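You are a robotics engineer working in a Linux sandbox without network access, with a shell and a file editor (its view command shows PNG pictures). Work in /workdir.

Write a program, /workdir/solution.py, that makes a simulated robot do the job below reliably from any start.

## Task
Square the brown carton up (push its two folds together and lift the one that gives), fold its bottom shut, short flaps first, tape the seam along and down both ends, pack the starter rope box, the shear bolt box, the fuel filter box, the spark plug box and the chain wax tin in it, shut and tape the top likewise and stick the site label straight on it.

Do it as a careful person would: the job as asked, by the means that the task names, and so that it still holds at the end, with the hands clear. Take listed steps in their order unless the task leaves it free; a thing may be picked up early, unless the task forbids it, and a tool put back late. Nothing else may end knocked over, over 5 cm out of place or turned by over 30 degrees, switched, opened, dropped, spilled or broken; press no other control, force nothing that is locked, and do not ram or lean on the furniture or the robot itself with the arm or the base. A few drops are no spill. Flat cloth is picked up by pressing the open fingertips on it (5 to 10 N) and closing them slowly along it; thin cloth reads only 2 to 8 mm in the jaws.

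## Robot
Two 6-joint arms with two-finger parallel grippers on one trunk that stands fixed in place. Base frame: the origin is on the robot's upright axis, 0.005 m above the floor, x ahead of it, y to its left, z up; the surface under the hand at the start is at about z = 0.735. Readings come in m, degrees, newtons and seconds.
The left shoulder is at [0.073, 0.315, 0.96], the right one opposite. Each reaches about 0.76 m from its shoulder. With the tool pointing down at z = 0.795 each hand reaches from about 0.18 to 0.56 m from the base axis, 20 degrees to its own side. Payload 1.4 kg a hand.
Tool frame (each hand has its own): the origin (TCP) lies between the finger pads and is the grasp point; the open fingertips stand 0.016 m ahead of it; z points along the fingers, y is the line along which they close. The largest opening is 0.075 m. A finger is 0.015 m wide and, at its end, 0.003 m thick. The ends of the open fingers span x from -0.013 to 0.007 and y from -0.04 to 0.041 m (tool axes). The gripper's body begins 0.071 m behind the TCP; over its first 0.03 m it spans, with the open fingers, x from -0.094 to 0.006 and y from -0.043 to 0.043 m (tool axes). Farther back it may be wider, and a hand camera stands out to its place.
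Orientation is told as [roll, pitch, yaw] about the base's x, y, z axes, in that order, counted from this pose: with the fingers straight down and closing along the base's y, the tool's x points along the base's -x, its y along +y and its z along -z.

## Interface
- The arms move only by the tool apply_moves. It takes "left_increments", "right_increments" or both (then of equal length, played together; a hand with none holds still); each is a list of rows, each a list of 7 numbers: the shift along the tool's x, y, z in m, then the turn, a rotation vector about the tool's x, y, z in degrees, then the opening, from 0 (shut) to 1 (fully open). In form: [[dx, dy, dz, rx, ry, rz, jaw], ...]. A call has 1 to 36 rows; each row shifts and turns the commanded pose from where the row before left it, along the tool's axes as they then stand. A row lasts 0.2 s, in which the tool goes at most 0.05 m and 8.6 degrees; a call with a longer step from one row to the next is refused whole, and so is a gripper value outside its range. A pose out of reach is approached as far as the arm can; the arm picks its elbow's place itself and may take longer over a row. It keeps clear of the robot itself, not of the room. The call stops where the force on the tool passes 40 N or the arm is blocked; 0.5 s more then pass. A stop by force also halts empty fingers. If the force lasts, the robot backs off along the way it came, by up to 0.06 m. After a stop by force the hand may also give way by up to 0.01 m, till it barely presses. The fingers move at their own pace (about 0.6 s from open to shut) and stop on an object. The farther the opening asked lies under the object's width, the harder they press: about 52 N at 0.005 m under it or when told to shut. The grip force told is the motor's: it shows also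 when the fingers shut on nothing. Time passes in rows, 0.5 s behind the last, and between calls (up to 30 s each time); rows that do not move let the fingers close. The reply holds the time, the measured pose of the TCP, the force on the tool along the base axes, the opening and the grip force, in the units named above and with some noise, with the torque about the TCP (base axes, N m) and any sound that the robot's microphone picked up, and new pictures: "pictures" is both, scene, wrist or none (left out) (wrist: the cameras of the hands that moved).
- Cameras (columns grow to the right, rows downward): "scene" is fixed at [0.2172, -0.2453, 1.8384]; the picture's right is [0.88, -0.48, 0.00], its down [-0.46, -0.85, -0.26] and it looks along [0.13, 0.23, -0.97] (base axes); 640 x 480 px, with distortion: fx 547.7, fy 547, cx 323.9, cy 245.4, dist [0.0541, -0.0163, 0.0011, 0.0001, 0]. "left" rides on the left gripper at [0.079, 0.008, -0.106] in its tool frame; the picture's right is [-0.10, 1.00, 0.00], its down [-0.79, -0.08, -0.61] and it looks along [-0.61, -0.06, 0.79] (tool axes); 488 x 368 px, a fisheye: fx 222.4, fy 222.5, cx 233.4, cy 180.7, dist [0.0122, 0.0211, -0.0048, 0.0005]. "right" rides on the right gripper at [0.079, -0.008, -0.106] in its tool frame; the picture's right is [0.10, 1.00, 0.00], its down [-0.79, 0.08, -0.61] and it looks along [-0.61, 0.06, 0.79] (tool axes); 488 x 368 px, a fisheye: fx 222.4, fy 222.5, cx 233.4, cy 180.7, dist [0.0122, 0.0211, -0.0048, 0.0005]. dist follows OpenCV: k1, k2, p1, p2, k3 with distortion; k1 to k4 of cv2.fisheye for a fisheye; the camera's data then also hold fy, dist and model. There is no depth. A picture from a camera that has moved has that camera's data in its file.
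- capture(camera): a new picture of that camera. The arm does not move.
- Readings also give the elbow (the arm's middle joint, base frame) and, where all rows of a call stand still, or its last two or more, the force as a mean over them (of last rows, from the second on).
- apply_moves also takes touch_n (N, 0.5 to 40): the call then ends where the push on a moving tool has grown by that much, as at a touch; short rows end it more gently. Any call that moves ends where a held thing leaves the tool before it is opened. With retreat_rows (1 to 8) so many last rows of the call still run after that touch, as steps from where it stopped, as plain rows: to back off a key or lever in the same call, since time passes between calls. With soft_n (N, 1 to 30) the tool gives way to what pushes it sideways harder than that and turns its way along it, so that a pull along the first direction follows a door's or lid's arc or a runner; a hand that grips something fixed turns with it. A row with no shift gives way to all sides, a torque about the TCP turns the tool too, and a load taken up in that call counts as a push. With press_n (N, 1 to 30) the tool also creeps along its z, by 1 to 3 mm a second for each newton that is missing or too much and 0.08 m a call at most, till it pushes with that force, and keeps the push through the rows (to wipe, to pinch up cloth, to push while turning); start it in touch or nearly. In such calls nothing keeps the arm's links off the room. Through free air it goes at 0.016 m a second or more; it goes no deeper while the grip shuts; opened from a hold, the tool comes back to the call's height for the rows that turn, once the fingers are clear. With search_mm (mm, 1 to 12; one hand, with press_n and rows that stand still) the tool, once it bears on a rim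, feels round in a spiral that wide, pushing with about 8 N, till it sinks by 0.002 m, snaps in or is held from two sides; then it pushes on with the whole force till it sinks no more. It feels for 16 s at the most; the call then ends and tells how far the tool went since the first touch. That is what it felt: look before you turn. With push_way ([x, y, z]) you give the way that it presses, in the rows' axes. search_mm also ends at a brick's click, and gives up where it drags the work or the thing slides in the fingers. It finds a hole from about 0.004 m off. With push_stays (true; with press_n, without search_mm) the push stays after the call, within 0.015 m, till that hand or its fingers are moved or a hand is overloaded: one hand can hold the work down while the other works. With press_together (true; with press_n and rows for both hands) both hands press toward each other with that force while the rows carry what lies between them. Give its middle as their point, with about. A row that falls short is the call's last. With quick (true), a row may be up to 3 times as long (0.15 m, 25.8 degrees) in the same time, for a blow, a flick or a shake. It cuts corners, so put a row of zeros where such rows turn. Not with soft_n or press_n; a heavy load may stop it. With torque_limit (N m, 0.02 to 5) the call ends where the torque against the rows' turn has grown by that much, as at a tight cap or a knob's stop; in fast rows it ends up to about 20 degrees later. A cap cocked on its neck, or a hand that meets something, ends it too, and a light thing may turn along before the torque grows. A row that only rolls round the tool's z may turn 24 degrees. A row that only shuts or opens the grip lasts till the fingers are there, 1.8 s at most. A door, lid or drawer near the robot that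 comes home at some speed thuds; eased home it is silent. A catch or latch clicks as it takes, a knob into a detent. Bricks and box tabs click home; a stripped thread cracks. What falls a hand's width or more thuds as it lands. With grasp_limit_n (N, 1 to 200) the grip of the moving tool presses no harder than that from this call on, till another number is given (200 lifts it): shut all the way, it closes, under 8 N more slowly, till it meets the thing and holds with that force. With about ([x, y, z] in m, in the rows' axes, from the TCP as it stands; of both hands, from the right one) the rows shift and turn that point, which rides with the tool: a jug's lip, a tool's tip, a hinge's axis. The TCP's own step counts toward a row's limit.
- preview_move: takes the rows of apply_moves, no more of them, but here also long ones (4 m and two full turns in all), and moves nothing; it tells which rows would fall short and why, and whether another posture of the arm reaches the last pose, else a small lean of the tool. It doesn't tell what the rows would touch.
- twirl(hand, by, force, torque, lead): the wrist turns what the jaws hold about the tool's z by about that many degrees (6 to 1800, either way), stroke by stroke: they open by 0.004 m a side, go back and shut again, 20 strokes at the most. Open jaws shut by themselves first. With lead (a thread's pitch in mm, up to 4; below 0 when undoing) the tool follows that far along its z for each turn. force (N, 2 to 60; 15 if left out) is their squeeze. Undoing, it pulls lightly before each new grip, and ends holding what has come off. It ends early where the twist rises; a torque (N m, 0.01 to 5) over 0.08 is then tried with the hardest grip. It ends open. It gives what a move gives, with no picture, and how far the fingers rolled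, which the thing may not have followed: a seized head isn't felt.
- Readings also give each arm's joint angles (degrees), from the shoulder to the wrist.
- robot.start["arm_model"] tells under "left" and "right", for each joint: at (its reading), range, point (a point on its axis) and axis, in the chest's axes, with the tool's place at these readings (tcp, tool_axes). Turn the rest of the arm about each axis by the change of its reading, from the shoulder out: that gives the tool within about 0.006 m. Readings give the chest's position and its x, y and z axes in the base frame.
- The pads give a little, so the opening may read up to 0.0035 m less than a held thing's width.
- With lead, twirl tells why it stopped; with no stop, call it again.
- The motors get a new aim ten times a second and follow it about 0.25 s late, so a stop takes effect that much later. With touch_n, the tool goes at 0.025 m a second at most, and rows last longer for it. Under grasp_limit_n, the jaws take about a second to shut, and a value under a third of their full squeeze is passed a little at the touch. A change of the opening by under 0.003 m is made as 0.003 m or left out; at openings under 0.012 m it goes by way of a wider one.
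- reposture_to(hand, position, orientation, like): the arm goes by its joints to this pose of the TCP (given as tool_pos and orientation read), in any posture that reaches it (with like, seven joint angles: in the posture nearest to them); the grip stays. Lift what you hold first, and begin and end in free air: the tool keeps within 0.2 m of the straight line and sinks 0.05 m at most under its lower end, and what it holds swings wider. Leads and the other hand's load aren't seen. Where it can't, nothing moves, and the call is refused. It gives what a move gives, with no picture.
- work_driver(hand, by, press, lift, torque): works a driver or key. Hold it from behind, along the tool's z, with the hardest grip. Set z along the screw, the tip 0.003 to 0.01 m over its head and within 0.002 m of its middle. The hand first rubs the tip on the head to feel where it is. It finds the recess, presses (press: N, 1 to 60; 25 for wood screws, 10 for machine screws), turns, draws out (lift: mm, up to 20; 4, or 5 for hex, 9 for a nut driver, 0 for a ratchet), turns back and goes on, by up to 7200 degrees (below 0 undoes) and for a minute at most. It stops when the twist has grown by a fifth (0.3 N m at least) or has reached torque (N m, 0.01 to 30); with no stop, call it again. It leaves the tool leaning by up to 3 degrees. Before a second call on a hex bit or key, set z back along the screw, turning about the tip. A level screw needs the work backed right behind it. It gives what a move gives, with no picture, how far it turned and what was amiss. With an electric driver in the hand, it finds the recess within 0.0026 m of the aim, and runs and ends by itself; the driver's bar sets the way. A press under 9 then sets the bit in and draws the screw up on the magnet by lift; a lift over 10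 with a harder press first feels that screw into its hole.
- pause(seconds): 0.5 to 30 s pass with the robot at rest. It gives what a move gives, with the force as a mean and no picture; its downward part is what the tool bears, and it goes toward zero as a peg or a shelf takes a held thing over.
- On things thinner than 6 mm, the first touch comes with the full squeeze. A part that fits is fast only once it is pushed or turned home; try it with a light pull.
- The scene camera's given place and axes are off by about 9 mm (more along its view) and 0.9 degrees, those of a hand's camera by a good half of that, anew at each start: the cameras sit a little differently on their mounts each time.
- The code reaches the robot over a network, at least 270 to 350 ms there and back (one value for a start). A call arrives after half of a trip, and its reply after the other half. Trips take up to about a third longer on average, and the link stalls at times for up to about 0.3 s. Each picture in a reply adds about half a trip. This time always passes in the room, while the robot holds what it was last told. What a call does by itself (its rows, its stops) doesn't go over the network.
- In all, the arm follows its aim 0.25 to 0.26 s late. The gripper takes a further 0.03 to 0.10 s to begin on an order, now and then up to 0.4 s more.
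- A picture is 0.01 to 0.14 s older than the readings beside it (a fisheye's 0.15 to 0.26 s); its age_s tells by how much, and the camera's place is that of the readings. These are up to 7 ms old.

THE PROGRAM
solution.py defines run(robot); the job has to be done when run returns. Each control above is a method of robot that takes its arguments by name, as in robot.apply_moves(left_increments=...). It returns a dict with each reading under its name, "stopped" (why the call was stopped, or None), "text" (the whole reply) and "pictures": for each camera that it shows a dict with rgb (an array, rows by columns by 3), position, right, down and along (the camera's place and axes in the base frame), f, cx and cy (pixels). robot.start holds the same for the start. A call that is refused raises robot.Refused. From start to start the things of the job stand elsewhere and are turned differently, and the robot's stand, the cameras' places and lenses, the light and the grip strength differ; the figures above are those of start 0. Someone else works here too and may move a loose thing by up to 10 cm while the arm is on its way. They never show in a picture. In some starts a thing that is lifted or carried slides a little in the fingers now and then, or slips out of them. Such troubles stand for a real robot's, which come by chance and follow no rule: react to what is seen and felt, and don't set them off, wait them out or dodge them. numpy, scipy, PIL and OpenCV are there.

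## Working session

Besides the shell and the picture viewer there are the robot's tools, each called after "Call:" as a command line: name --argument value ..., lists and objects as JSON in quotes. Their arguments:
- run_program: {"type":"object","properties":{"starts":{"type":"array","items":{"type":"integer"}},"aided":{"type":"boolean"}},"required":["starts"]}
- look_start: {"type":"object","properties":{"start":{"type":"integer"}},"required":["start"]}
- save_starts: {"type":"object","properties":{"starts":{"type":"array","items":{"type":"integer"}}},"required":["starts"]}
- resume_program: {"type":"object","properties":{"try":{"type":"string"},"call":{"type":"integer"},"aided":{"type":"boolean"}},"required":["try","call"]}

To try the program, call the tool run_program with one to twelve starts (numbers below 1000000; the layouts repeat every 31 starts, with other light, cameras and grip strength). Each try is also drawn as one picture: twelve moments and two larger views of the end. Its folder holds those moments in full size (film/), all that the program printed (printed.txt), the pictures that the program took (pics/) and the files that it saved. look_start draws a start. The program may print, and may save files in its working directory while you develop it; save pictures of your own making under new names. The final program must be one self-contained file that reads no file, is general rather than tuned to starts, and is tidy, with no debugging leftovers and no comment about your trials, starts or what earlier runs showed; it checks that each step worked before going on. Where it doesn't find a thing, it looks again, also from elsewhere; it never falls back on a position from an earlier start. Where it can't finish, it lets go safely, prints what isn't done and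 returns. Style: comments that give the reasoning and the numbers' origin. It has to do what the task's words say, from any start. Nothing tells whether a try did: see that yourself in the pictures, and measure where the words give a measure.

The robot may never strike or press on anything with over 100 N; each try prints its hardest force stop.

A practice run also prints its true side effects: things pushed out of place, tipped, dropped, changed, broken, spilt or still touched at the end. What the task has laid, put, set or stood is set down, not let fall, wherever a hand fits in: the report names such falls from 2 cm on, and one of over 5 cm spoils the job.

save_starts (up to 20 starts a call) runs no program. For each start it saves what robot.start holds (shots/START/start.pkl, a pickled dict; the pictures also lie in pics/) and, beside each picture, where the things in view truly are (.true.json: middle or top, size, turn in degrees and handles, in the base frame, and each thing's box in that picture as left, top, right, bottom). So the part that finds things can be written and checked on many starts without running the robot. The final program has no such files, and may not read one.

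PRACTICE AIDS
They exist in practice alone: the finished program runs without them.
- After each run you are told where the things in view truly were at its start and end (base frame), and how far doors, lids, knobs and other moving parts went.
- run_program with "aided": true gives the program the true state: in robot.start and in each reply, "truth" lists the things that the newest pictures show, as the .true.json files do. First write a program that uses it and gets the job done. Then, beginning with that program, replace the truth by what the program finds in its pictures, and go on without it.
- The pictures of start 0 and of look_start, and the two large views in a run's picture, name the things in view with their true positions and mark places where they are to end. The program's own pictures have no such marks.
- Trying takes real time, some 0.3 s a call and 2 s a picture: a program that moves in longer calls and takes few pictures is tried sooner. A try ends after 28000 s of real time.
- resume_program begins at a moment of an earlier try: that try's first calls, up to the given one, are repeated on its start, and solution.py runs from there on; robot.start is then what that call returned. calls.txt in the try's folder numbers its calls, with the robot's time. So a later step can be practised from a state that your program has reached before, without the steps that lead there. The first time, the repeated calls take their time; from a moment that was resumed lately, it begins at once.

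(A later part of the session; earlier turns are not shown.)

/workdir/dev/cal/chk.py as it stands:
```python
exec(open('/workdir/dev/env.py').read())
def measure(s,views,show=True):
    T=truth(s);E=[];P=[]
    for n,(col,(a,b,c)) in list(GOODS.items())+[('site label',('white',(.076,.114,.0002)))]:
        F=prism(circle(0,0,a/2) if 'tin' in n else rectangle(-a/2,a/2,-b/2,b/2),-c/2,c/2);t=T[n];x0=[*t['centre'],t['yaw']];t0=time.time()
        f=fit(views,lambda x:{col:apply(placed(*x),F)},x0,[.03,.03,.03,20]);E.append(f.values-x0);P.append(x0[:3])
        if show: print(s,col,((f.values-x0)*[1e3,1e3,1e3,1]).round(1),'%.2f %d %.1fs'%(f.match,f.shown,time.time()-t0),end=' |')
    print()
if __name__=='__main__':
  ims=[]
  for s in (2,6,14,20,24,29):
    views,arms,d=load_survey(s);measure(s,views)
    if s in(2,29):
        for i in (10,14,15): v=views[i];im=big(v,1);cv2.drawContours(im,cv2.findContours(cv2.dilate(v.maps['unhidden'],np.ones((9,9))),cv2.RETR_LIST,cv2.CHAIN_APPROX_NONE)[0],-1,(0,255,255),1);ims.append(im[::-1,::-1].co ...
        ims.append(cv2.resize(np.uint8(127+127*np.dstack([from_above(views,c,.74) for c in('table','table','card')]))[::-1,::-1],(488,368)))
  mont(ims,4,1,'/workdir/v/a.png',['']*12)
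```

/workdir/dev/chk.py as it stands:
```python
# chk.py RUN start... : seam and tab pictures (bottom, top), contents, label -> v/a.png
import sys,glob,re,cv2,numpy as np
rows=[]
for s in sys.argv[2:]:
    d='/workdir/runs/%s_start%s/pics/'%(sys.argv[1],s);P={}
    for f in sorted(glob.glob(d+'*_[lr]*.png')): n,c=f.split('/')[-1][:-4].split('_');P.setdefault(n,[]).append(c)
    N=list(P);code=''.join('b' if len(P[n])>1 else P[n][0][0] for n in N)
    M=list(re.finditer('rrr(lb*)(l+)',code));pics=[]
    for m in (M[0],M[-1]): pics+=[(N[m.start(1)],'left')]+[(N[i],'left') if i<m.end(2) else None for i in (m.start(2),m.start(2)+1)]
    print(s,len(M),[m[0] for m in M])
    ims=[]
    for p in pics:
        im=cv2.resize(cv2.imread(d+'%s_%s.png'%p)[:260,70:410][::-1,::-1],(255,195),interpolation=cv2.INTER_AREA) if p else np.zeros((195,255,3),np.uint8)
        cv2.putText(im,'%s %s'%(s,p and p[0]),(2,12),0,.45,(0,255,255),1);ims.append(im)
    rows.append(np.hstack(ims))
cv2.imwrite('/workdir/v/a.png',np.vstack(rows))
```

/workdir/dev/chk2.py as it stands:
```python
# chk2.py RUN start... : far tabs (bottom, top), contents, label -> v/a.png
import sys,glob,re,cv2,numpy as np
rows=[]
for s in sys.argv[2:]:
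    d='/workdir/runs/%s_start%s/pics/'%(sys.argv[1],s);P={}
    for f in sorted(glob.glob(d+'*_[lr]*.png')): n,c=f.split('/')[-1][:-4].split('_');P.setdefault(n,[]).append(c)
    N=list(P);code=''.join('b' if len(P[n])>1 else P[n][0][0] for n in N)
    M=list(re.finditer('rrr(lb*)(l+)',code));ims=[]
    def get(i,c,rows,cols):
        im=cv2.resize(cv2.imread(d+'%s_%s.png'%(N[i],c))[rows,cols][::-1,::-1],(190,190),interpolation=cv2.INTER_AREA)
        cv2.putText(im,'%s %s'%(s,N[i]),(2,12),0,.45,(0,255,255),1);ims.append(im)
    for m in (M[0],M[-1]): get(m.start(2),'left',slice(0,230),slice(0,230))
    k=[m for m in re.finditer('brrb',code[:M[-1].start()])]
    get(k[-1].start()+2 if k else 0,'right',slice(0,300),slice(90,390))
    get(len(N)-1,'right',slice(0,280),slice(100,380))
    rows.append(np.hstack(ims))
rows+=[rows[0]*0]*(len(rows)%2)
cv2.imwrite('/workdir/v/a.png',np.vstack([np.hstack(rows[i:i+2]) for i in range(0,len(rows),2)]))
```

Call:
run_program --starts '[287,289,291,294,296,298,299,301,302,305,309,311]'

```text
start 287: the program ran to its end; ended at 1228 s after 353 calls; force stops 0; side effects: none; picture: runs/189_start287/film.png
truly, at the start (base frame, m): starter rope box middle [0.444, 0.215, 0.752], turned 88.0 degrees; brown carton inside top [0.436, 0.014, 0.819], turned -114.0 degrees; shear bolt box middle [0.32, 0.206, 0.755], turned 39.0 degrees; fuel filter box middle [0.397, 0.314, 0.759], turned -21.0 degrees; spark plug box middle [0.322, 0.073, 0.753], turned -94.0 degrees; chain wax tin middle [0.414, -0.569, 0.758], turned -140.0 degrees; site label middle [0.584, 0.201, 0.815], turned -77.0 degrees; brown carton back bottom flap middle [0.335, -0.105, 0.751], turned to 0.0 degrees (shut 90.0, open 0.0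); brown carton right bottom flap middle [0.325, -0.139, 0.745], turned to -0.0 degrees (shut 90.0, open 0.0); brown carton left bottom flap middle [0.413, 0.063, 0.748], turned to 0.0 degrees (shut 90.0, open 0.0); brown carton back wall middle [0.417, -0.141, 0.751], turned to 178.0 degrees (shut 90.0, open 0.0); brown carton right wall middle [0.402, -0.173, 0.745], turned to 2.0 degrees (shut 90.0, open 0.0); brown carton front bottom flap middle [0.395, 0.032, 0.742], turned to 0.0 degrees (shut 90.0, open 0.0); brown carton left wall middle [0.491, 0.029, 0.748], turned to 2.0 degrees (shut 90.0, open 0.0); label feeder middle [0.609, 0.207, 0.778], turned -77.0 degrees; brown carton back top flap middle [0.498, -0.176, 0.751], turned to 0.0 degrees (shut 90.0, open 0.0)
truly, at the end (base frame, m): brown carton middle [0.406, 0.049, 0.793], turned 27.0 degrees; site label middle [0.438, 0.014, 0.845], turned -63.0 degrees; red tape gun middle [0.406, -0.366, 0.769], turned -4.0 degrees
truly, parts that move: brown carton back bottom flap turns from 90 (shut) to 0 (open) degrees: 0 at the start, -4.1 to 90.5 on the way, 90 at the end; brown carton right bottom flap turns from 90 (shut) to 0 (open) degrees: -0 at the start, -0 to 158.7 on the way, 91 at the end; brown carton left bottom flap turns from 90 (shut) to 0 (open) degrees: 0 at the start, 0 to 159.9 on the way, 89.7 at the end; brown carton back wall turns from 90 (shut) to 0 (open) degrees: 178 at the start, 45 to 178 on the way, 88.4 at the end; brown carton right wall turns from 90 (shut) to 0 (open) degrees: 2 at the start, 2 to 135 on the way, 91.6 at the end; brown carton front bottom flap turns from 90 (shut) to 0 (open) degrees: 0 at the start, -1.5 to 90.5 on the way, 90 at the end; brown carton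 left wall turns from 90 (shut) to 0 (open) degrees: 2 at the start, 2 to 135 on the way, 91.6 at the end; brown carton back top flap turns from 90 (shut) to 0 (open) degrees: 0 at the start, -1.4 to 90.5 on the way, 90.4 at the end

start 289: the program ran to its end; ended at 1226 s after 364 calls; force stops 0; side effects: none; picture: runs/189_start289/film.png
truly, at the start (base frame, m): brown carton middle [0.426, 0.021, 0.742], turned -101.0 degrees; starter rope box middle [0.487, 0.37, 0.752], turned -33.0 degrees; brown carton inside top [0.382, 0.029, 0.819], turned -101.0 degrees; shear bolt box middle [0.371, 0.429, 0.755], turned -177.0 degrees; fuel filter box middle [0.416, 0.199, 0.759], turned 159.0 degrees; spark plug box middle [0.403, 0.295, 0.753], turned 174.0 degrees; chain wax tin middle [0.207, -0.452, 0.758], turned 79.0 degrees; site label middle [0.569, 0.212, 0.816], turned -101.0 degrees; brown carton back bottom flap middle [0.311, -0.11, 0.751], turned to 0.0 degrees (shut 90.0, open 0.0); brown carton back wall middle [0.398, -0.127, 0.751], turned to 178.0 degrees (shut 90.0, open 0.0); brown carton front bottom flap middle [0.339, 0.037, 0.742], turned to 0.0 degrees (shut 90.0, open 0.0); brown carton left bottom flap middle [0.349, 0.071, 0.749], turned to 0.0 degrees (shut 90.0, open 0.0); brown carton left wall middle [0.432, 0.055, 0.749], turned to 2.0 degrees (shut 90.0, open 0.0); label feeder middle [0.594, 0.208, 0.778], turned -101.0 degrees; brown carton back top flap middle [0.486, -0.143, 0.751], turned to 0.0 degrees (shut 90.0, open 0.0); brown carton front top flap middle [0.513, 0.004, 0.742], turned to 0.0 degrees (shut 90.0, open 0.0)
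truly, at the end (base frame, m): brown carton middle [0.424, 0.006, 0.793], turned 15.0 degrees; site label middle [0.437, -0.037, 0.845], turned -75.0 degrees; red tape gun middle [0.398, -0.345, 0.769], turned -3.0 degrees
truly, parts that move: brown carton back bottom flap turns from 90 (shut) to 0 (open) degrees: 0 at the start, -6.1 to 90.5 on the way, 90 at the end; brown carton back wall turns from 90 (shut) to 0 (open) degrees: 178 at the start, 45 to 178 on the way, 87.9 at the end; brown carton front bottom flap turns from 90 (shut) to 0 (open) degrees: 0 at the start, -1.5 to 90.5 on the way, 90 at the end; brown carton left bottom flap turns from 90 (shut) to 0 (open) degrees: 0 at the start, 0 to 161.1 on the way, 89.7 at the end; brown carton left wall turns from 90 (shut) to 0 (open) degrees: 2 at the start, 2 to 135 on the way, 92.1 at the end; brown carton back top flap turns from 90 (shut) to 0 (open) degrees: 0 at the start, -1.5 to 90.5 on the way, 90.4 at the end; brown carton front top flap turns from 90 (shut) to 0 (open) degrees: 0 at the start, 0 to 90.5 on the way, 90.4 at the end; brown carton left top flap turns from 90 (shut) to 0 (open) degrees: 0 at the start, -1.4 to 160.1 on the way, 95.1 at the end
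Once more, since the grasp missed the shear bolt box.
Once more, since the shear bolt box is not where the hands expect it.

start 291: the program ran to its end; ended at 1185 s after 337 calls; force stops 0; side effects: none; picture: runs/189_start291/film.png
truly, at the start (base frame, m): brown carton middle [0.482, 0.042, 0.745], turned -79.0 degrees; starter rope box middle [0.415, 0.433, 0.755], turned -138.0 degrees; brown carton inside top [0.438, 0.033, 0.821], turned -79.0 degrees; shear bolt box middle [0.319, 0.295, 0.758], turned -115.0 degrees; fuel filter box middle [0.458, 0.204, 0.762], turned 147.0 degrees; spark plug box middle [0.337, 0.201, 0.756], turned 58.0 degrees; chain wax tin middle [0.509, -0.464, 0.76], turned -122.0 degrees; site label middle [0.542, 0.274, 0.818], turned -79.0 degrees; brown carton front bottom flap middle [0.395, 0.025, 0.745], turned to 0.0 degrees (shut 90.0, open 0.0); brown carton left bottom flap middle [0.392, 0.06, 0.751], turned to 0.0 degrees (shut 90.0, open 0.0); brown carton back bottom flap middle [0.425, -0.122, 0.754], turned to 0.0 degrees (shut 90.0, open 0.0); brown carton right bottom flap middle [0.436, -0.156, 0.747], turned to -0.0 degrees (shut 90.0, open 0.0); label feeder middle [0.568, 0.279, 0.78], turned -79.0 degrees; brown carton left wall middle [0.475, 0.077, 0.751], turned to 2.0 degrees (shut 90.0, open 0.0); brown carton back wall middle [0.512, -0.105, 0.754], turned to 178.0 degrees (shut 90.0, open 0.0); brown carton right wall middle [0.519, -0.139, 0.747], turned to 2.0 degrees (shut 90.0, open 0.0)
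truly, at the end (base frame, m): brown carton middle [0.459, -0.123, 0.795], turned -164.0 degrees; site label middle [0.436, -0.017, 0.847], turned -73.0 degrees
truly, parts that move: brown carton front bottom flap turns from 90 (shut) to 0 (open) degrees: 0 at the start, -1.5 to 90.7 on the way, 90 at the end; brown carton left bottom flap turns from 90 (shut) to 0 (open) degrees: 0 at the start, 0 to 161 on the way, 89.7 at the end; brown carton back bottom flap turns from 90 (shut) to 0 (open) degrees: 0 at the start, -3.8 to 90.7 on the way, 90 at the end; brown carton right bottom flap turns from 90 (shut) to 0 (open) degrees: -0 at the start, -1.3 to 160.2 on the way, 92.1 at the end; brown carton left wall turns from 90 (shut) to 0 (open) degrees: 2 at the start, 2 to 135 on the way, 90.4 at the end; brown carton back wall turns from 90 (shut) to 0 (open) degrees: 178 at the start, 45 to 178 on the way, 89.6 at the end; brown carton right wall turns from 90 (shut) to 0 (open) degrees: 2 at the start, 2 to 135 on the way, 90.4 at the end; brown carton left top flap turns from 90 (shut) to 0 (open) degrees: 0 at the start, -1.4 to 156.8 on the way, 95.8 at the end

start 294: the program ran to its end; ended at 1199 s after 353 calls; force stops 0; side effects: none; picture: runs/189_start294/film.png
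truly, at the start (base frame, m): brown carton middle [0.444, 0.006, 0.74], turned -90.0 degrees; starter rope box middle [0.311, 0.406, 0.75], turned -1.0 degrees; brown carton inside top [0.399, 0.006, 0.817], turned -90.0 degrees; shear bolt box middle [0.491, 0.366, 0.753], turned -61.0 degrees; fuel filter box middle [0.382, 0.215, 0.757], turned -123.0 degrees; spark plug box middle [0.28, 0.161, 0.751], turned -91.0 degrees; chain wax tin middle [0.332, -0.509, 0.756], turned 132.0 degrees; site label middle [0.55, 0.22, 0.813], turned -90.0 degrees; red tape gun middle [0.466, -0.363, 0.767], turned 6.0 degrees; brown carton right bottom flap middle [0.358, -0.179, 0.743], turned to -0.0 degrees (shut 90.0, open 0.0); brown carton right wall middle [0.443, -0.18, 0.743], turned to 2.0 degrees (shut 90.0, open 0.0); brown carton back bottom flap middle [0.355, -0.144, 0.749], turned to 0.0 degrees (shut 90.0, open 0.0); brown carton back wall middle [0.443, -0.144, 0.749], turned to 178.0 degrees (shut 90.0, open 0.0); brown carton back top flap middle [0.532, -0.145, 0.749], turned to 0.0 degrees (shut 90.0, open 0.0)
truly, at the end (base frame, m): brown carton middle [0.417, 0.0, 0.791], turned 15.0 degrees; site label middle [0.436, -0.046, 0.843], turned -76.0 degrees; red tape gun middle [0.464, -0.361, 0.767], turned 7.0 degrees
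truly, parts that move: brown carton right bottom flap turns from 90 (shut) to 0 (open) degrees: -0 at the start, -0 to 162.1 on the way, 93.4 at the end; brown carton right wall turns from 90 (shut) to 0 (open) degrees: 2 at the start, 2 to 135 on the way, 90.4 at the end; brown carton back bottom flap turns from 90 (shut) to 0 (open) degrees: 0 at the start, -6.3 to 90.7 on the way, 90 at the end; brown carton back wall turns from 90 (shut) to 0 (open) degrees: 178 at the start, 45 to 178 on the way, 89.6 at the end; brown carton back top flap turns from 90 (shut) to 0 (open) degrees: 0 at the start, -0.9 to 90.7 on the way, 90.6 at the end; brown carton left wall turns from 90 (shut) to 0 (open) degrees: 2 at the start, 2 to 135 on the way, 90.4 at the end; brown carton left bottom flap turns from 90 (shut) to 0 (open) degrees: 0 at the start, 0 to 160.7 on the way, 89.7 at the end; brown carton left top flap turns from 90 (shut) to 0 (open) degrees: 0 at the start, -1.5 to 161 on the way, 95.8 at the end
Once more, since the fuel filter box is not where the hands expect it.

start 296: the program ran to its end; ended at 1258 s after 378 calls; force stops 0; side effects: none; picture: runs/189_start296/film.png
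truly, at the start (base frame, m): brown carton middle [0.386, 0.044, 0.741], turned -58.0 degrees; starter rope box middle [0.351, 0.402, 0.751], turned 107.0 degrees; brown carton inside top [0.348, 0.02, 0.817], turned -58.0 degrees; shear bolt box middle [0.248, 0.402, 0.754], turned 173.0 degrees; fuel filter box middle [0.374, 0.268, 0.758], turned -139.0 degrees; spark plug box middle [0.559, 0.404, 0.752], turned 85.0 degrees; chain wax tin middle [0.591, -0.493, 0.756], turned -145.0 degrees; site label middle [0.516, 0.252, 0.814], turned -85.0 degrees; brown carton left bottom flap middle [0.295, 0.028, 0.747], turned to 0.0 degrees (shut 90.0, open 0.0); brown carton front bottom flap middle [0.311, -0.003, 0.741], turned to 0.0 degrees (shut 90.0, open 0.0); brown carton back bottom flap middle [0.391, -0.13, 0.75], turned to 0.0 degrees (shut 90.0, open 0.0); brown carton left wall middle [0.367, 0.074, 0.747], turned to 2.0 degrees (shut 90.0, open 0.0); label feeder middle [0.541, 0.254, 0.776], turned -85.0 degrees; brown carton left top flap middle [0.439, 0.12, 0.747], turned to 0.0 degrees (shut 90.0, open 0.0); brown carton right bottom flap middle [0.413, -0.157, 0.743], turned to -0.0 degrees (shut 90.0, open 0.0); brown carton back wall middle [0.466, -0.082, 0.75], turned to 178.0 degrees (shut 90.0, open 0.0)
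truly, at the end (base frame, m): brown carton middle [0.463, -0.145, 0.791], turned -166.0 degrees; site label middle [0.434, -0.043, 0.844], turned -76.0 degrees
truly, parts that move: brown carton left bottom flap turns from 90 (shut) to 0 (open) degrees: 0 at the start, 0 to 161.8 on the way, 89.7 at the end; brown carton front bottom flap turns from 90 (shut) to 0 (open) degrees: 0 at the start, -1.5 to 90.6 on the way, 90 at the end; brown carton back bottom flap turns from 90 (shut) to 0 (open) degrees: 0 at the start, -9.9 to 90.6 on the way, 90 at the end; brown carton left wall turns from 90 (shut) to 0 (open) degrees: 2 at the start, 2 to 135 on the way, 91.2 at the end; brown carton left top flap turns from 90 (shut) to 0 (open) degrees: 0 at the start, 0 to 160.8 on the way, 95.7 at the end; brown carton right bottom flap turns from 90 (shut) to 0 (open) degrees: -0 at the start, -1.4 to 159.1 on the way, 89.7 at the end; brown carton back wall turns from 90 (shut) to 0 (open) degrees: 178 at the start, 45 to 178 on the way, 88.8 at the end; brown carton right wall turns from 90 (shut) to 0 (open) degrees: 2 at the start, 2 to 135 on the way, 91.2 at the end
Once more, since a move ended early (stopped in row 6 (right hand): the held thing left the tool; the commanded pose is now the measured one).
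Once more, since a move ended early (stopped in row 9 (left hand): the held thing left the tool; the commanded pose is now the measured one).

start 298: the program ran to its end; ended at 1265 s after 373 calls; force stops 0; side effects: none; picture: runs/189_start298/film.png
truly, at the start (base frame, m): brown carton middle [0.451, -0.023, 0.734], turned -77.0 degrees; starter rope box middle [0.335, 0.308, 0.744], turned -179.0 degrees; brown carton inside top [0.407, -0.034, 0.811], turned -77.0 degrees; shear bolt box middle [0.319, 0.231, 0.747], turned -178.0 degrees; fuel filter box middle [0.379, 0.147, 0.751], turned 32.0 degrees; spark plug box middle [0.408, 0.471, 0.745], turned -130.0 degrees; chain wax tin middle [0.397, -0.584, 0.75], turned -109.0 degrees; site label middle [0.523, 0.267, 0.807], turned -91.0 degrees; brown carton front bottom flap middle [0.364, -0.044, 0.734], turned to 0.0 degrees (shut 90.0, open 0.0); brown carton left bottom flap middle [0.36, -0.009, 0.74], turned to 0.0 degrees (shut 90.0, open 0.0); brown carton back bottom flap middle [0.399, -0.19, 0.743], turned to 0.0 degrees (shut 90.0, open 0.0); brown carton left wall middle [0.443, 0.011, 0.74], turned to 2.0 degrees (shut 90.0, open 0.0); brown carton back wall middle [0.485, -0.169, 0.743], turned to 178.0 degrees (shut 90.0, open 0.0); label feeder middle [0.549, 0.266, 0.77], turned -91.0 degrees; brown carton left top flap middle [0.525, 0.03, 0.74], turned to 0.0 degrees (shut 90.0, open 0.0); brown carton front top flap middle [0.537, -0.003, 0.734], turned to 0.0 degrees (shut 90.0, open 0.0)
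truly, at the end (base frame, m): brown carton middle [0.424, 0.028, 0.785], turned 21.0 degrees; site label middle [0.443, -0.013, 0.837], turned -69.0 degrees; red tape gun middle [0.453, -0.375, 0.761], turned -6.0 degrees
truly, parts that move: brown carton front bottom flap turns from 90 (shut) to 0 (open) degrees: 0 at the start, -1.5 to 90.5 on the way, 90 at the end; brown carton left bottom flap turns from 90 (shut) to 0 (open) degrees: 0 at the start, 0 to 163 on the way, 89.7 at the end; brown carton back bottom flap turns from 90 (shut) to 0 (open) degrees: 0 at the start, -5.7 to 90.5 on the way, 90 at the end; brown carton left wall turns from 90 (shut) to 0 (open) degrees: 2 at the start, 2 to 135 on the way, 92 at the end; brown carton back wall turns from 90 (shut) to 0 (open) degrees: 178 at the start, 45 to 178 on the way, 88 at the end; brown carton left top flap turns from 90 (shut) to 0 (open) degrees: 0 at the start, -1.2 to 160.7 on the way, 95.5 at the end; brown carton front top flap turns from 90 (shut) to 0 (open) degrees: 0 at the start, -1.5 to 90.5 on the way, 90.4 at the end; brown carton back top flap turns from 90 (shut) to 0 (open) degrees: 0 at the start, -0.5 to 90.5 on the way, 90.4 at the end
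Once more, since the tape does not go down both ends.

start 299: the program ran to its end; ended at 1185 s after 345 calls; force stops 0; side effects: none; picture: runs/189_start299/film.png
truly, at the start (base frame, m): brown carton middle [0.407, -0.016, 0.741], turned -91.0 degrees; starter rope box middle [0.445, 0.27, 0.751], turned 92.0 degrees; brown carton inside top [0.363, -0.015, 0.817], turned -91.0 degrees; shear bolt box middle [0.314, 0.344, 0.754], turned -160.0 degrees; fuel filter box middle [0.381, 0.162, 0.758], turned -12.0 degrees; spark plug box middle [0.392, 0.389, 0.752], turned 100.0 degrees; chain wax tin middle [0.289, -0.526, 0.756], turned -5.0 degrees; site label middle [0.517, 0.196, 0.814], turned -91.0 degrees; brown carton back bottom flap middle [0.315, -0.164, 0.75], turned to 0.0 degrees (shut 90.0, open 0.0); brown carton front bottom flap middle [0.319, -0.014, 0.741], turned to 0.0 degrees (shut 90.0, open 0.0); brown carton back wall middle [0.404, -0.166, 0.75], turned to 178.0 degrees (shut 90.0, open 0.0); brown carton left bottom flap middle [0.323, 0.021, 0.747], turned to 0.0 degrees (shut 90.0, open 0.0); brown carton left wall middle [0.408, 0.019, 0.747], turned to 2.0 degrees (shut 90.0, open 0.0); brown carton back top flap middle [0.493, -0.168, 0.75], turned to 0.0 degrees (shut 90.0, open 0.0); brown carton front top flap middle [0.496, -0.018, 0.741], turned to 0.0 degrees (shut 90.0, open 0.0); brown carton left top flap middle [0.493, 0.017, 0.747], turned to 0.0 degrees (shut 90.0, open 0.0)
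truly, at the end (base frame, m): brown carton middle [0.422, 0.002, 0.791], turned 14.0 degrees; site label middle [0.44, -0.041, 0.844], turned -75.0 degrees; red tape gun middle [0.425, -0.386, 0.768], turned 5.0 degrees
truly, parts that move: brown carton back bottom flap turns from 90 (shut) to 0 (open) degrees: 0 at the start, -6.7 to 90.6 on the way, 90 at the end; brown carton front bottom flap turns from 90 (shut) to 0 (open) degrees: 0 at the start, -1.5 to 90.7 on the way, 90 at the end; brown carton back wall turns from 90 (shut) to 0 (open) degrees: 178 at the start, 45 to 178 on the way, 88.9 at the end; brown carton left bottom flap turns from 90 (shut) to 0 (open) degrees: 0 at the start, 0 to 160.3 on the way, 89.7 at the end; brown carton left wall turns from 90 (shut) to 0 (open) degrees: 2 at the start, 2 to 135 on the way, 91.1 at the end; brown carton back top flap turns from 90 (shut) to 0 (open) degrees: 0 at the start, -0.7 to 90.5 on the way, 90.4 at the end; brown carton front top flap turns from 90 (shut) to 0 (open) degrees: 0 at the start, -0.1 to 90.6 on the way, 90.5 at the end; brown carton left top flap turns from 90 (shut) to 0 (open) degrees: 0 at the start, -3.6 to 156.9 on the way, 93.2 at the end

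start 301: the program ran to its end; ended at 1284 s after 366 calls; force stops 0; side effects: none; picture: runs/189_start301/film.png
truly, at the start (base frame, m): brown carton middle [0.404, 0.123, 0.739], turned -80.0 degrees; starter rope box middle [0.397, 0.52, 0.75], turned 33.0 degrees; brown carton inside top [0.36, 0.115, 0.816], turned -80.0 degrees; shear bolt box middle [0.255, 0.499, 0.753], turned 77.0 degrees; fuel filter box middle [0.373, 0.346, 0.757], turned -56.0 degrees; spark plug box middle [0.239, 0.3, 0.751], turned 38.0 degrees; chain wax tin middle [0.385, -0.442, 0.755], turned 67.0 degrees; site label middle [0.47, 0.353, 0.813], turned -80.0 degrees; red tape gun middle [0.492, -0.236, 0.767], turned 16.0 degrees; brown carton left bottom flap middle [0.314, 0.143, 0.746], turned to 0.0 degrees (shut 90.0, open 0.0); brown carton left wall middle [0.398, 0.157, 0.746], turned to 2.0 degrees (shut 90.0, open 0.0); brown carton front bottom flap middle [0.317, 0.107, 0.739], turned to 0.0 degrees (shut 90.0, open 0.0); label feeder middle [0.495, 0.358, 0.775], turned -80.0 degrees; brown carton right bottom flap middle [0.353, -0.074, 0.742], turned to -0.0 degrees (shut 90.0, open 0.0); brown carton back bottom flap middle [0.343, -0.04, 0.749], turned to 0.0 degrees (shut 90.0, open 0.0); brown carton left top flap middle [0.481, 0.172, 0.746], turned to 0.0 degrees (shut 90.0, open 0.0)
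truly, at the end (base frame, m): site label middle [0.454, 0.005, 0.842], turned -80.0 degrees; label feeder middle [0.495, 0.358, 0.775], turned -80.0 degrees
truly, parts that move: brown carton left bottom flap turns from 90 (shut) to 0 (open) degrees: 0 at the start, 0 to 162 on the way, 89.7 at the end; brown carton left wall turns from 90 (shut) to 0 (open) degrees: 2 at the start, 2 to 135 on the way, 90.5 at the end; brown carton front bottom flap turns from 90 (shut) to 0 (open) degrees: 0 at the start, -1.5 to 90.7 on the way, 90 at the end; brown carton right bottom flap turns from 90 (shut) to 0 (open) degrees: -0 at the start, -0 to 160.6 on the way, 89.7 at the end; brown carton back bottom flap turns from 90 (shut) to 0 (open) degrees: 0 at the start, -7.2 to 90.8 on the way, 90 at the end; brown carton left top flap turns from 90 (shut) to 0 (open) degrees: 0 at the start, 0 to 158.3 on the way, 94.5 at the end; brown carton front top flap turns from 90 (shut) to 0 (open) degrees: 0 at the start, -0.5 to 90.7 on the way, 90.5 at the end; brown carton right wall turns from 90 (shut) to 0 (open) degrees: 2 at the start, 2 to 135 on the way, 90.5 at the end

start 302: the program ran to its end; ended at 1218 s after 350 calls; force stops 0; side effects: none; picture: runs/189_start302/film.png
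truly, at the start (base frame, m): starter rope box middle [0.429, 0.503, 0.758], turned -89.0 degrees; brown carton inside top [0.441, 0.127, 0.824], turned -73.0 degrees; shear bolt box middle [0.327, 0.407, 0.761], turned -21.0 degrees; fuel filter box middle [0.315, 0.534, 0.765], turned 159.0 degrees; spark plug box middle [0.45, 0.334, 0.759], turned 94.0 degrees; chain wax tin middle [0.453, -0.39, 0.763], turned 28.0 degrees; site label middle [0.569, 0.393, 0.821], turned -75.0 degrees; brown carton back bottom flap middle [0.441, -0.029, 0.756], turned to 0.0 degrees (shut 90.0, open 0.0); brown carton front bottom flap middle [0.398, 0.114, 0.747], turned to 0.0 degrees (shut 90.0, open 0.0); brown carton right bottom flap middle [0.455, -0.062, 0.75], turned to -0.0 degrees (shut 90.0, open 0.0); brown carton left bottom flap middle [0.392, 0.149, 0.754], turned to 0.0 degrees (shut 90.0, open 0.0); brown carton back wall middle [0.526, -0.004, 0.756], turned to 178.0 degrees (shut 90.0, open 0.0); brown carton right wall middle [0.536, -0.038, 0.75], turned to 2.0 degrees (shut 90.0, open 0.0); brown carton left wall middle [0.473, 0.173, 0.754], turned to 2.0 degrees (shut 90.0, open 0.0); brown carton back top flap middle [0.611, 0.021, 0.756], turned to 0.0 degrees (shut 90.0, open 0.0); red tape gun middle [0.554, -0.216, 0.775], turned 21.0 degrees
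truly, at the end (base frame, m): brown carton middle [0.432, 0.05, 0.798], turned 27.0 degrees; site label middle [0.458, 0.009, 0.85], turned -63.0 degrees; label feeder middle [0.594, 0.4, 0.783], turned -75.0 degrees
truly, parts that move: brown carton back bottom flap turns from 90 (shut) to 0 (open) degrees: 0 at the start, -7.1 to 90.5 on the way, 90 at the end; brown carton front bottom flap turns from 90 (shut) to 0 (open) degrees: 0 at the start, -1.5 to 90.5 on the way, 90 at the end; brown carton right bottom flap turns from 90 (shut) to 0 (open) degrees: -0 at the start, -0 to 159.3 on the way, 91.5 at the end; brown carton left bottom flap turns from 90 (shut) to 0 (open) degrees: 0 at the start, 0 to 159.1 on the way, 89.7 at the end; brown carton back wall turns from 90 (shut) to 0 (open) degrees: 178 at the start, 45 to 178 on the way, 87.7 at the end; brown carton right wall turns from 90 (shut) to 0 (open) degrees: 2 at the start, 2 to 135 on the way, 92.3 at the end; brown carton left wall turns from 90 (shut) to 0 (open) degrees: 2 at the start, 2 to 135 on the way, 92.3 at the end; brown carton back top flap turns from 90 (shut) to 0 (open) degrees: 0 at the start, -0.2 to 90.4 on the way, 90.3 at the end

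start 305: the program ran to its end; ended at 1327 s after 387 calls; force stops 0; side effects: none; picture: runs/189_start305/film.png
truly, at the start (base frame, m): starter rope box middle [0.337, 0.183, 0.751], turned -147.0 degrees; brown carton inside top [0.456, -0.007, 0.817], turned -70.0 degrees; shear bolt box middle [0.427, 0.394, 0.754], turned 136.0 degrees; fuel filter box middle [0.286, 0.36, 0.758], turned -176.0 degrees; spark plug box middle [0.312, 0.065, 0.752], turned 103.0 degrees; chain wax tin middle [0.608, -0.568, 0.756], turned -179.0 degrees; site label middle [0.465, 0.257, 0.814], turned -105.0 degrees; brown carton front bottom flap middle [0.414, -0.022, 0.74], turned to 0.0 degrees (shut 90.0, open 0.0); brown carton left bottom flap middle [0.406, 0.012, 0.747], turned to 0.0 degrees (shut 90.0, open 0.0); brown carton back bottom flap middle [0.466, -0.163, 0.749], turned to 0.0 degrees (shut 90.0, open 0.0); brown carton right bottom flap middle [0.482, -0.195, 0.743], turned to -0.0 degrees (shut 90.0, open 0.0); brown carton left wall middle [0.485, 0.041, 0.747], turned to 2.0 degrees (shut 90.0, open 0.0); brown carton back wall middle [0.55, -0.132, 0.749], turned to 178.0 degrees (shut 90.0, open 0.0); label feeder middle [0.49, 0.25, 0.776], turned -105.0 degrees; brown carton right wall middle [0.562, -0.165, 0.743], turned to 2.0 degrees (shut 90.0, open 0.0); brown carton left top flap middle [0.565, 0.071, 0.747], turned to 0.0 degrees (shut 90.0, open 0.0)
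truly, at the end (base frame, m): brown carton middle [0.458, -0.047, 0.791], turned 3.0 degrees; site label middle [0.457, -0.091, 0.843], turned -87.0 degrees; red tape gun middle [0.568, -0.385, 0.768], turned 0.0 degrees
truly, parts that move: brown carton front bottom flap turns from 90 (shut) to 0 (open) degrees: 0 at the start, -1.5 to 90.6 on the way, 90 at the end; brown carton left bottom flap turns from 90 (shut) to 0 (open) degrees: 0 at the start, 0 to 162.7 on the way, 89.7 at the end; brown carton back bottom flap turns from 90 (shut) to 0 (open) degrees: 0 at the start, -6.1 to 90.7 on the way, 90 at the end; brown carton right bottom flap turns from 90 (shut) to 0 (open) degrees: -0 at the start, -0 to 161.3 on the way, 89.7 at the end; brown carton left wall turns from 90 (shut) to 0 (open) degrees: 2 at the start, 2 to 135 on the way, 91.1 at the end; brown carton back wall turns from 90 (shut) to 0 (open) degrees: 178 at the start, 45 to 178 on the way, 88.9 at the end; brown carton right wall turns from 90 (shut) to 0 (open) degrees: 2 at the start, 2 to 135 on the way, 91.1 at the end; brown carton left top flap turns from 90 (shut) to 0 (open) degrees: 0 at the start, -1.4 to 159.8 on the way, 96.7 at the end
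Once more, since the tape does not go down both ends.
Once more, since a flap did not give.

start 309: the program ran to its end; ended at 1207 s after 352 calls; force stops 0; side effects: none; picture: runs/189_start309/film.png
truly, at the start (base frame, m): brown carton middle [0.489, 0.208, 0.745], turned -71.0 degrees; starter rope box middle [0.28, 0.57, 0.756], turned 121.0 degrees; brown carton inside top [0.447, 0.193, 0.822], turned -71.0 degrees; shear bolt box middle [0.253, 0.462, 0.759], turned -169.0 degrees; fuel filter box middle [0.361, 0.361, 0.763], turned 102.0 degrees; spark plug box middle [0.279, 0.34, 0.757], turned -83.0 degrees; chain wax tin middle [0.538, -0.328, 0.761], turned -2.0 degrees; site label middle [0.476, 0.44, 0.819], turned -60.0 degrees; brown carton back bottom flap middle [0.455, 0.037, 0.755], turned to 0.0 degrees (shut 90.0, open 0.0); brown carton left bottom flap middle [0.397, 0.213, 0.752], turned to 0.0 degrees (shut 90.0, open 0.0); brown carton front bottom flap middle [0.405, 0.179, 0.745], turned to 0.0 degrees (shut 90.0, open 0.0); brown carton left wall middle [0.477, 0.241, 0.752], turned to 2.0 degrees (shut 90.0, open 0.0); brown carton back wall middle [0.539, 0.067, 0.755], turned to 178.0 degrees (shut 90.0, open 0.0); label feeder middle [0.498, 0.453, 0.781], turned -60.0 degrees; brown carton left top flap middle [0.558, 0.269, 0.752], turned to 0.0 degrees (shut 90.0, open 0.0); red tape gun middle [0.54, -0.2, 0.773], turned 6.0 degrees
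truly, at the end (base frame, m): site label middle [0.441, 0.015, 0.849], turned -64.0 degrees; label feeder middle [0.498, 0.453, 0.781], turned -60.0 degrees
truly, parts that move: brown carton back bottom flap turns from 90 (shut) to 0 (open) degrees: 0 at the start, -6.1 to 90.5 on the way, 90 at the end; brown carton left bottom flap turns from 90 (shut) to 0 (open) degrees: 0 at the start, 0 to 159.1 on the way, 90.8 at the end; brown carton front bottom flap turns from 90 (shut) to 0 (open) degrees: 0 at the start, -1.5 to 90.5 on the way, 90 at the end; brown carton left wall turns from 90 (shut) to 0 (open) degrees: 2 at the start, 2 to 135 on the way, 92.4 at the end; brown carton back wall turns from 90 (shut) to 0 (open) degrees: 178 at the start, 45 to 178 on the way, 87.6 at the end; brown carton left top flap turns from 90 (shut) to 0 (open) degrees: 0 at the start, 0 to 158.7 on the way, 94.2 at the end; brown carton front top flap turns from 90 (shut) to 0 (open) degrees: 0 at the start, 0 to 90.4 on the way, 90.3 at the end; brown carton right bottom flap turns from 90 (shut) to 0 (open) degrees: -0 at the start, -1.2 to 163.1 on the way, 89.8 at the end
Once more, since a move ended early (stopped in row 8 (left hand): the held thing left the tool; the commanded pose is now the measured one).

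start 311: the program ran to its end; ended at 1234 s after 366 calls; force stops 0; side effects: none; picture: runs/189_start311/film.png
truly, at the start (base frame, m): starter rope box middle [0.394, 0.244, 0.754], turned -130.0 degrees; brown carton inside top [0.464, 0.071, 0.82], turned -92.0 degrees; shear bolt box middle [0.343, 0.379, 0.757], turned 73.0 degrees; fuel filter box middle [0.689, 0.197, 0.761], turned -79.0 degrees; spark plug box middle [0.552, 0.461, 0.755], turned 71.0 degrees; chain wax tin middle [0.535, -0.483, 0.759], turned -80.0 degrees; site label middle [0.581, 0.305, 0.817], turned -88.0 degrees; brown carton back bottom flap middle [0.416, -0.077, 0.753], turned to 0.0 degrees (shut 90.0, open 0.0); brown carton right bottom flap middle [0.418, -0.113, 0.746], turned to -0.0 degrees (shut 90.0, open 0.0); brown carton front bottom flap middle [0.42, 0.072, 0.744], turned to 0.0 degrees (shut 90.0, open 0.0); brown carton left bottom flap middle [0.424, 0.107, 0.75], turned to 0.0 degrees (shut 90.0, open 0.0); brown carton back wall middle [0.504, -0.08, 0.753], turned to 178.0 degrees (shut 90.0, open 0.0); brown carton right wall middle [0.503, -0.115, 0.746], turned to 2.0 degrees (shut 90.0, open 0.0); brown carton left wall middle [0.509, 0.105, 0.75], turned to 2.0 degrees (shut 90.0, open 0.0); brown carton back top flap middle [0.593, -0.082, 0.753], turned to 0.0 degrees (shut 90.0, open 0.0); brown carton right top flap middle [0.588, -0.117, 0.746], turned to -0.0 degrees (shut 90.0, open 0.0)
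truly, at the end (base frame, m): brown carton middle [0.51, -0.151, 0.794], turned -171.0 degrees; site label middle [0.493, -0.047, 0.847], turned -82.0 degrees
truly, parts that move: brown carton back bottom flap turns from 90 (shut) to 0 (open) degrees: 0 at the start, -5 to 90.5 on the way, 90 at the end; brown carton right bottom flap turns from 90 (shut) to 0 (open) degrees: -0 at the start, -0 to 163.5 on the way, 89.7 at the end; brown carton front bottom flap turns from 90 (shut) to 0 (open) degrees: 0 at the start, -1.5 to 90.5 on the way, 90 at the end; brown carton left bottom flap turns from 90 (shut) to 0 (open) degrees: 0 at the start, 0 to 160.4 on the way, 89.7 at the end; brown carton back wall turns from 90 (shut) to 0 (open) degrees: 178 at the start, 45 to 178 on the way, 87.8 at the end; brown carton right wall turns from 90 (shut) to 0 (open) degrees: 2 at the start, 2 to 135 on the way, 92.2 at the end; brown carton left wall turns from 90 (shut) to 0 (open) degrees: 2 at the start, 2 to 135 on the way, 92.2 at the end; brown carton back top flap turns from 90 (shut) to 0 (open) degrees: 0 at the start, -1.5 to 90.4 on the way, 90.4 at the end
```

```bash
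cd /workdir; python3 dev/chk2.py 189 287 289 291 294 296 298 299 301 302 305 309 311 && cp v/a.png v/b.png && python3 dev/chk.py 189 287 289 291 294 296 298 && cp v/a.png v/c.png && python3 dev/chk.py 189 299 301 302 305 309 311; cat src/l_taping.py
```

```text
287 2 ['rrrlll', 'rrrlll']
289 2 ['rrrlll', 'rrrlll']
291 2 ['rrrlll', 'rrrlll']
294 2 ['rrrlll', 'rrrlll']
296 2 ['rrrlll', 'rrrlll']
298 3 ['rrrlll', 'rrrlll', 'rrrlll']
299 2 ['rrrlll', 'rrrlll']
301 2 ['rrrlll', 'rrrlll']
302 2 ['rrrlll', 'rrrlll']
305 3 ['rrrlll', 'rrrlll', 'rrrlll']
309 2 ['rrrlll', 'rrrlll']
311 2 ['rrrlll', 'rrrlll']


# ---------------------------------------------------------------- taping

TAB = 0.046  # the leaflet shows the tape about this far down each end
RIPS = 11  # for the whole strip: a rip is heard for about every 3 cm, and a snap where it parts
Stroke = namedtuple("Stroke",
                    "start far_wall onto_top first_part along to_edge round_edge near_wall tab_end cut away")
# The gun's slant from the upright has to keep its side plate off the far edge, which a skew helps,
# and its blade and roll off the near one. With cost: the slants at both walls, and the skew.
GUN_TILTS = [((far - 12) / 1500 + (48 - near) / 2000, (far, near, skew))
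             for far, skew in ((12, 8), (15, 11), (18, 14)) for near in (48, 43)]


def stroke_for(top, seat, far, near, skew):
    """The roller's way up the far wall, along the seam and down the near wall, where the gun is
    tilted until the blade bites. Pushing round a corner, it would slip back; so it goes free there.
    The tape takes some 5 N to unwind, which holds the roller back by up to 2 cm."""
    def at(x, z, slant, yaw=0.0, push=(0, 0)):
        attitude = turn(Z, yaw) @ turn(X, 90) @ turn(Z, slant - 90) @ inv(seat)
        return touching(top, [x, 0, z], attitude, apply(seat, ROLLER), [push[0], 0, push[1]], None)

    wall, level = LONG / 2 + CARD + ROLLER_RADIUS, CARD + ROLLER_RADIUS - 0.002
    over = 22 + (far - 12) * 1.5
    steep = min(over - 2, 24)  # keeps the handle 2 cm from the left hand
    tab_end = [at(-wall - 0.002, -TAB, near, 7, (5, 0))] * 2
    return Stroke(
        [off(at(wall + 0.016, 0.045, over + 5, -skew), -0.1 * top[:3, 1]), at(wall + 0.016, 0, far + 6, -skew),
         at(wall + 0.014, -TAB, far + 3, -skew), at(wall - 0.002, -TAB, far, -skew),
         *[at(wall - 0.002, -TAB, far, -skew, (-6.5, 0))] * 2],
        [at(wall - 0.002, -0.025, far + 1, -skew, (-6.5, 0)), at(wall - 0.002, -0.005, far + 5, -skew, (-6, 0)),
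         at(wall, 0.006, far + 8, -skew / 2), at(wall, level + 0.012, over + 6)],
        [at(0.087, level + 0.012, over + 2), at(0.086, level, over + 2),
         *[at(0.086, level, over + 2, 0, (0, -5))] * 2],
        [at(0.055, level, steep, 0, (0, -10)), at(0.068, level, steep)],
        [at(0.055, level, steep, 0, (0, -10)), at(-0.095, level, near, 0, (0, -10))],
        [at(-0.104, level, near, 0, (0, -8)), at(-0.104, level, near)],
        [at(-wall - 0.01, level + 0.004, near, 3), at(-wall - 0.012, -0.018, near, 7),
         *[at(-wall - 0.002, -0.014, near + 4, 7, (2, 0))] * 2],  # a wall met early stands the gun up
        [at(-wall - 0.002, -0.012, near, 7, (4.5, 0)), *tab_end],
        tab_end,
        [at(-wall, -TAB, 34, 3, (5, 0)), at(-wall - 0.005, -TAB - 0.003, 22, 0, (4, 0))],
        [at(-wall - 0.005, -TAB, 22), at(-wall - 0.03, -TAB, 22), at(-wall - 0.025, 0.04, 32)])


def pressing(frame, place, yaw, pitch, force, gap=0.0):
    """The fingertips' front corners bear down on a place; they aim 3 mm under it, to be sure to touch."""
    return touching(frame, place - 0.003 * Z, hand(0 * Z, yaw, pitch), [0.006, 0, TIP], -force * Z, gap)


def shutting_paths(top):
    """The open fingers land on both long flaps, on the near half of the seam, and close as they press
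    them down. The creases take some 10 N; 20 N give the table the grip to stand the gun's push."""
    for yaw, pitch in [*itertools.product((-40, -30, -50), (40, 48)), (-30, 32)]:
        def at(angle, force, height=0.0):
            y, z = apply(turn(X, angle), [0, CARD, 0.06])[1:]
            gap = min((SHORT + 2 * y - 0.003) / cos(yaw), OPENING)
            return pressing(top, [-0.062, 0, z + height], yaw, pitch, force, gap)
        yield (abs(yaw + 40) + abs(pitch - 40)) / 5000, [
            at(48, 0, 0.05), at(48, 0), *(at(angle, (angle - 48) / 4) for angle in range(55, 91, 7)), at(90, 20)]


def steadying_paths(top):
    """A fingertip bears on the taped part of the left flap."""
    for yaw, pitch in itertools.product((-75, -60, -90, -45), (38, 48, 28)):
        def at(height, force=0):
            return pressing(top, [0.025, 0.045, CARD + height], yaw, pitch, force)
        yield (abs(yaw + 75) + abs(pitch - 38)) / 5000, [
            off(at(0.05), 0.05 * top[:3, 1]), at(0.02), at(0), at(0, 20)]


def stroke_paths(top, seat):
    return [(cost, sum(stroke_for(top, seat, *tilt), [])) for cost, tilt in GUN_TILTS]


def taping_needs(bench, height):
    top, load = shift(z=height), bench.gun.as_load(Gun.grasp(), np.eye(4))
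    return [Need(bench.right, stroke_paths(top, load.seat), load),
            Need(bench.left, list(shutting_paths(top))), Need(bench.left, list(steadying_paths(top)))]


def colours_across(view, top, line, offsets):
    """The logarithms of the colours at some distances to the left of a line, where they all show."""
    pixels = view.project(apply(top, [line + y * Y for y in offsets]))
    return np.log(sample(cv2.blur(view.rgb, (3, 3)), pixels) + 1.0)[:, sample(unhidden(view), pixels).all(0)]


def seam_is_covered(bench):
    """The tape is a much deeper brown than the card beside it, or paler where it shines."""
    views = bench.views_of(bench.carton.top[:3, 3], [bench.left], 0.3, 15)
    bench.find(bench.carton, views)
    seam = np.linspace([-0.1, 0, CARD], [0.1, 0, CARD], 11)
    blue = colours_across(views[0], bench.carton.top, seam, (-0.048, -0.012, 0.012, 0.048))[..., 2]
    unlike = np.abs(blue[1:3] - blue[[0, 3]].mean(0)).max(0)
    LOG('  seam', (100 * unlike).astype(int))
    return (unlike > 0.08).sum() >= len(unlike) / 2


def tab_is_down(bench, end, by_ear):
    """Look at an end wall from the left. If the hand cannot, the sounds have to be trusted."""
    arm, carton = bench.left, bench.carton.at(ahead(bench.carton.pose))
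    tab = np.array([[end * (LONG / 2 + CARD), 0, CARD - down] for down in (0.012, 0.03)])
    middle, across = apply(carton.top, tab.mean(0)), yaw_of(carton.pose) - 90
    blocks = bench.obstacles() + bench.other_arm(arm)
    aims = [((1 - sin(slant) * sin(pitch) + distance + abs(aside) / 400) / 100,
             Aim(hand(middle, across - end * slant, pitch) @ turn(Z, roll) @ shift(z=-distance)
                 @ turn(Y, aside) @ turn(X, -22) @ inv(arm.mount)))
            for slant, pitch, distance, roll, aside in itertools.product(
                (22, 32, 45), (45, 57, 70), (0.19, 0.25, 0.32), range(0, 360, 20), range(-40, 41, 20))]
    aim = rate(aims, lambda aim: room(arm, [aim], blocks) - 0.012).option
    if aim is None:
        LOG('  no view of end', end)
        return by_ear
    bench.travel({arm: aim})
    views = bench.look([arm])
    carton.refit(views)
    browner = colours_across(views[0], carton.top, tab, (-0.012, 0.012, 0.048)) @ [1, 0, -1]
    LOG('  tab #%d' % G.n, (100 * (browner[:2].max(0) - browner[2])).astype(int))
    return (browner[:2].max(0) - browner[2] > 0.15).all()  # the tape has about 0.5 more


def lined_up(bench, top):
    """Where the shut carton's top has got to, as the camera beside the gun sees it. The left hand
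    and the tape both drag it, and the roller has to keep within a centimetre of the seam."""
    def model(v):
        return {"card": apply(shift(z=-top[2, 3]) @ top @ placed(v[0], v[1], 0, v[2]), faces)}

    faces = apply(inv(ahead(bench.carton.pose)) @ bench.carton.pose, bench.carton.shut().faces)
    found = fit(bench.look([bench.right]), model, np.zeros(3), [0.01, 0.01, 4], FROM_AFAR[2:], bench.carton.screens())
    LOG('  lined up #%d' % G.n, found.values * [1e3, 1e3, 1], found.match, found.shown)
    return top @ placed(*found.values[:2], 0, found.values[2]) if found.match > 0.6 else top


def tape_seam(bench):
    """The left hand holds the flaps shut and the carton still while the right one runs the gun."""
    left, right = bench.arms
    carton, again = bench.carton, bench.carton.taped
    needs = taping_needs(bench, carton.top[2, 3])
    if room_at(ahead(carton.pose), needs, bench.fixtures()) <= 0:
        bring(bench, LENGTHWISE, needs)
    make_way(bench, [], ahead(carton.pose), needs, bench.goods)
    blocks = bench.obstacles(carton, bench.gun)
    take_for(bench, bench.gun, lambda load: best_room(right, stroke_paths(ahead(carton.top), load.seat), blocks, load))

    def gun_tilt():
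        def room_for(tilt):
            return room(right, sum(stroke_for(ahead(carton.top), right.load.seat, *tilt), []), blocks)
        return choose(GUN_TILTS, room_for, "run the tape gun")

    shut = bench.reach_for(carton, lambda: {
        left: choose_path(left, shutting_paths(ahead(carton.top)), blocks, "hold the flaps shut"),
        right: stroke_for(ahead(carton.top), right.load.seat, *gun_tilt()).start})[left]
    gauge(bench, right)
    top, tilt = ahead(carton.top), gun_tilt()
    steady = choose_path(left, steadying_paths(top), blocks, "hold the carton")

    def roll(part, feel=0 * Z, dodges=(), leeway=0.015):
        """Do a part of the stroke. Where it ends against the carton, that tells its place. If it ends
        too high or low, the roller has met an edge, and the part is done again a little aside."""
        nonlocal top
        heard = bench.move({right: getattr(stroke_for(top, right.load.seat, *tilt), part)}, speed=0.045)["heard"]
        LOG('  ', part, heard.count("rip"), "snap" in heard, STATE(bench, [right]), LAT())
        if dodges and not -0.015 < right.miss[2] < leeway:
            top = top @ shift(dodges[0])
            return heard + roll(part, feel, dodges[1:], leeway)
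        if norm(right.miss) > 0.04:
            raise Failed("the tape gun is held up")
        top = top @ shift(*feel * (right.miss @ top[:3, :3]))
        return heard

    bench.move({left: shut}, speed=0.05, grasp_limit_n=200)
    LOG('   shut', tilt, STATE(bench, [left]), TRUE())
    top = lined_up(bench, top)
    first = roll("start", X, [0.012]) + roll("far_wall")
    middle = roll("onto_top", Z, [-0.012]) + roll("first_part")
    if "rip" not in middle:
        raise Failed("the tape has not caught on the carton")
    carton.become(carton.shut())
    # The roller holds the flaps while the left hand gets out of its way and comes down behind it.
    way_out = [(0, 0, 0), (-0.005, 0, 0.013), (-0.015, 0.1, 0.02)]
    bench.move({left: [*(off(shut[-1], top[:3, :3] @ way) for way in way_out), steady[0]]})
    middle += roll("along")
    bench.move({left: steady}, speed=0.06)
    top = lined_up(bench, top)
    middle += roll("to_edge") + roll("round_edge", X, [-0.012] * 2, 0.003)
    last = roll("near_wall", X)
    if (first + middle + last).count("rip") < RIPS:  # the tab is still short
        top = top @ shift(z=-0.012)
        last += roll("tab_end")
    last += roll("cut") + roll("away")
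    bench.move({left: steady[::-1]})
    aside = Aim(right.links(right.joints - [20, 10, 0, 0, 0, 0])[-1])  # or the gun would hide the near wall
    if room(right, [aside], bench.obstacles()) > 0:
        bench.move({right: [aside]})
    if not seam_is_covered(bench):
        raise Failed("a part of the seam is bare")
    if "snap" in middle or "snap" not in last:
        raise Failed("the tape has not run from end to end in one piece")
    # Rips are a rough measure: too few of them are worth a second strip, and then the sight decides.
    by_ear = first.count("rip") >= 2 and (first + middle + last).count("rip") >= RIPS - 1
    if not (by_ear or again):
        raise Failed("the strip of tape sounded short")
    if not all(tab_is_down(bench, end, by_ear) for end in (1, -1)):
        raise Failed("the tape does not go down both ends")


def lay_gun_down(bench, anywhere):
    """Back to where it lay, give or take a little; for the time being, another place will do."""
    gun, carton = bench.gun, bench.carton
    places = [(np.hypot(x, y) / 5, gun.home @ shift(x, y)) for x, y in itertools.product((0, -0.015, 0.015), repeat=2)]
    load = gun.as_load(gun.grasp(), np.eye(4))
    homeward = swept_by(gun.arm, lowering(gun.home, load), load)
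    if anywhere:
        places += [(cost + AMPLE, pose) for cost, pose in parking_places(bench, gun)]
    elif distance_to(homeward, balls_on(carton.blocks())) < -0.004:
        bring(bench, LENGTHWISE, [], label_needs(bench, carton.top[2, 3]), homeward)
    put(bench, gun, places)
    astray = change_of(gun.home, gun.pose)
    if not anywhere and (norm(astray[:3]) > 0.033 or norm(astray[3:]) > 18):  # well inside 5 cm and 30 degrees
        raise Failed("the tape gun is not back in its place")
```

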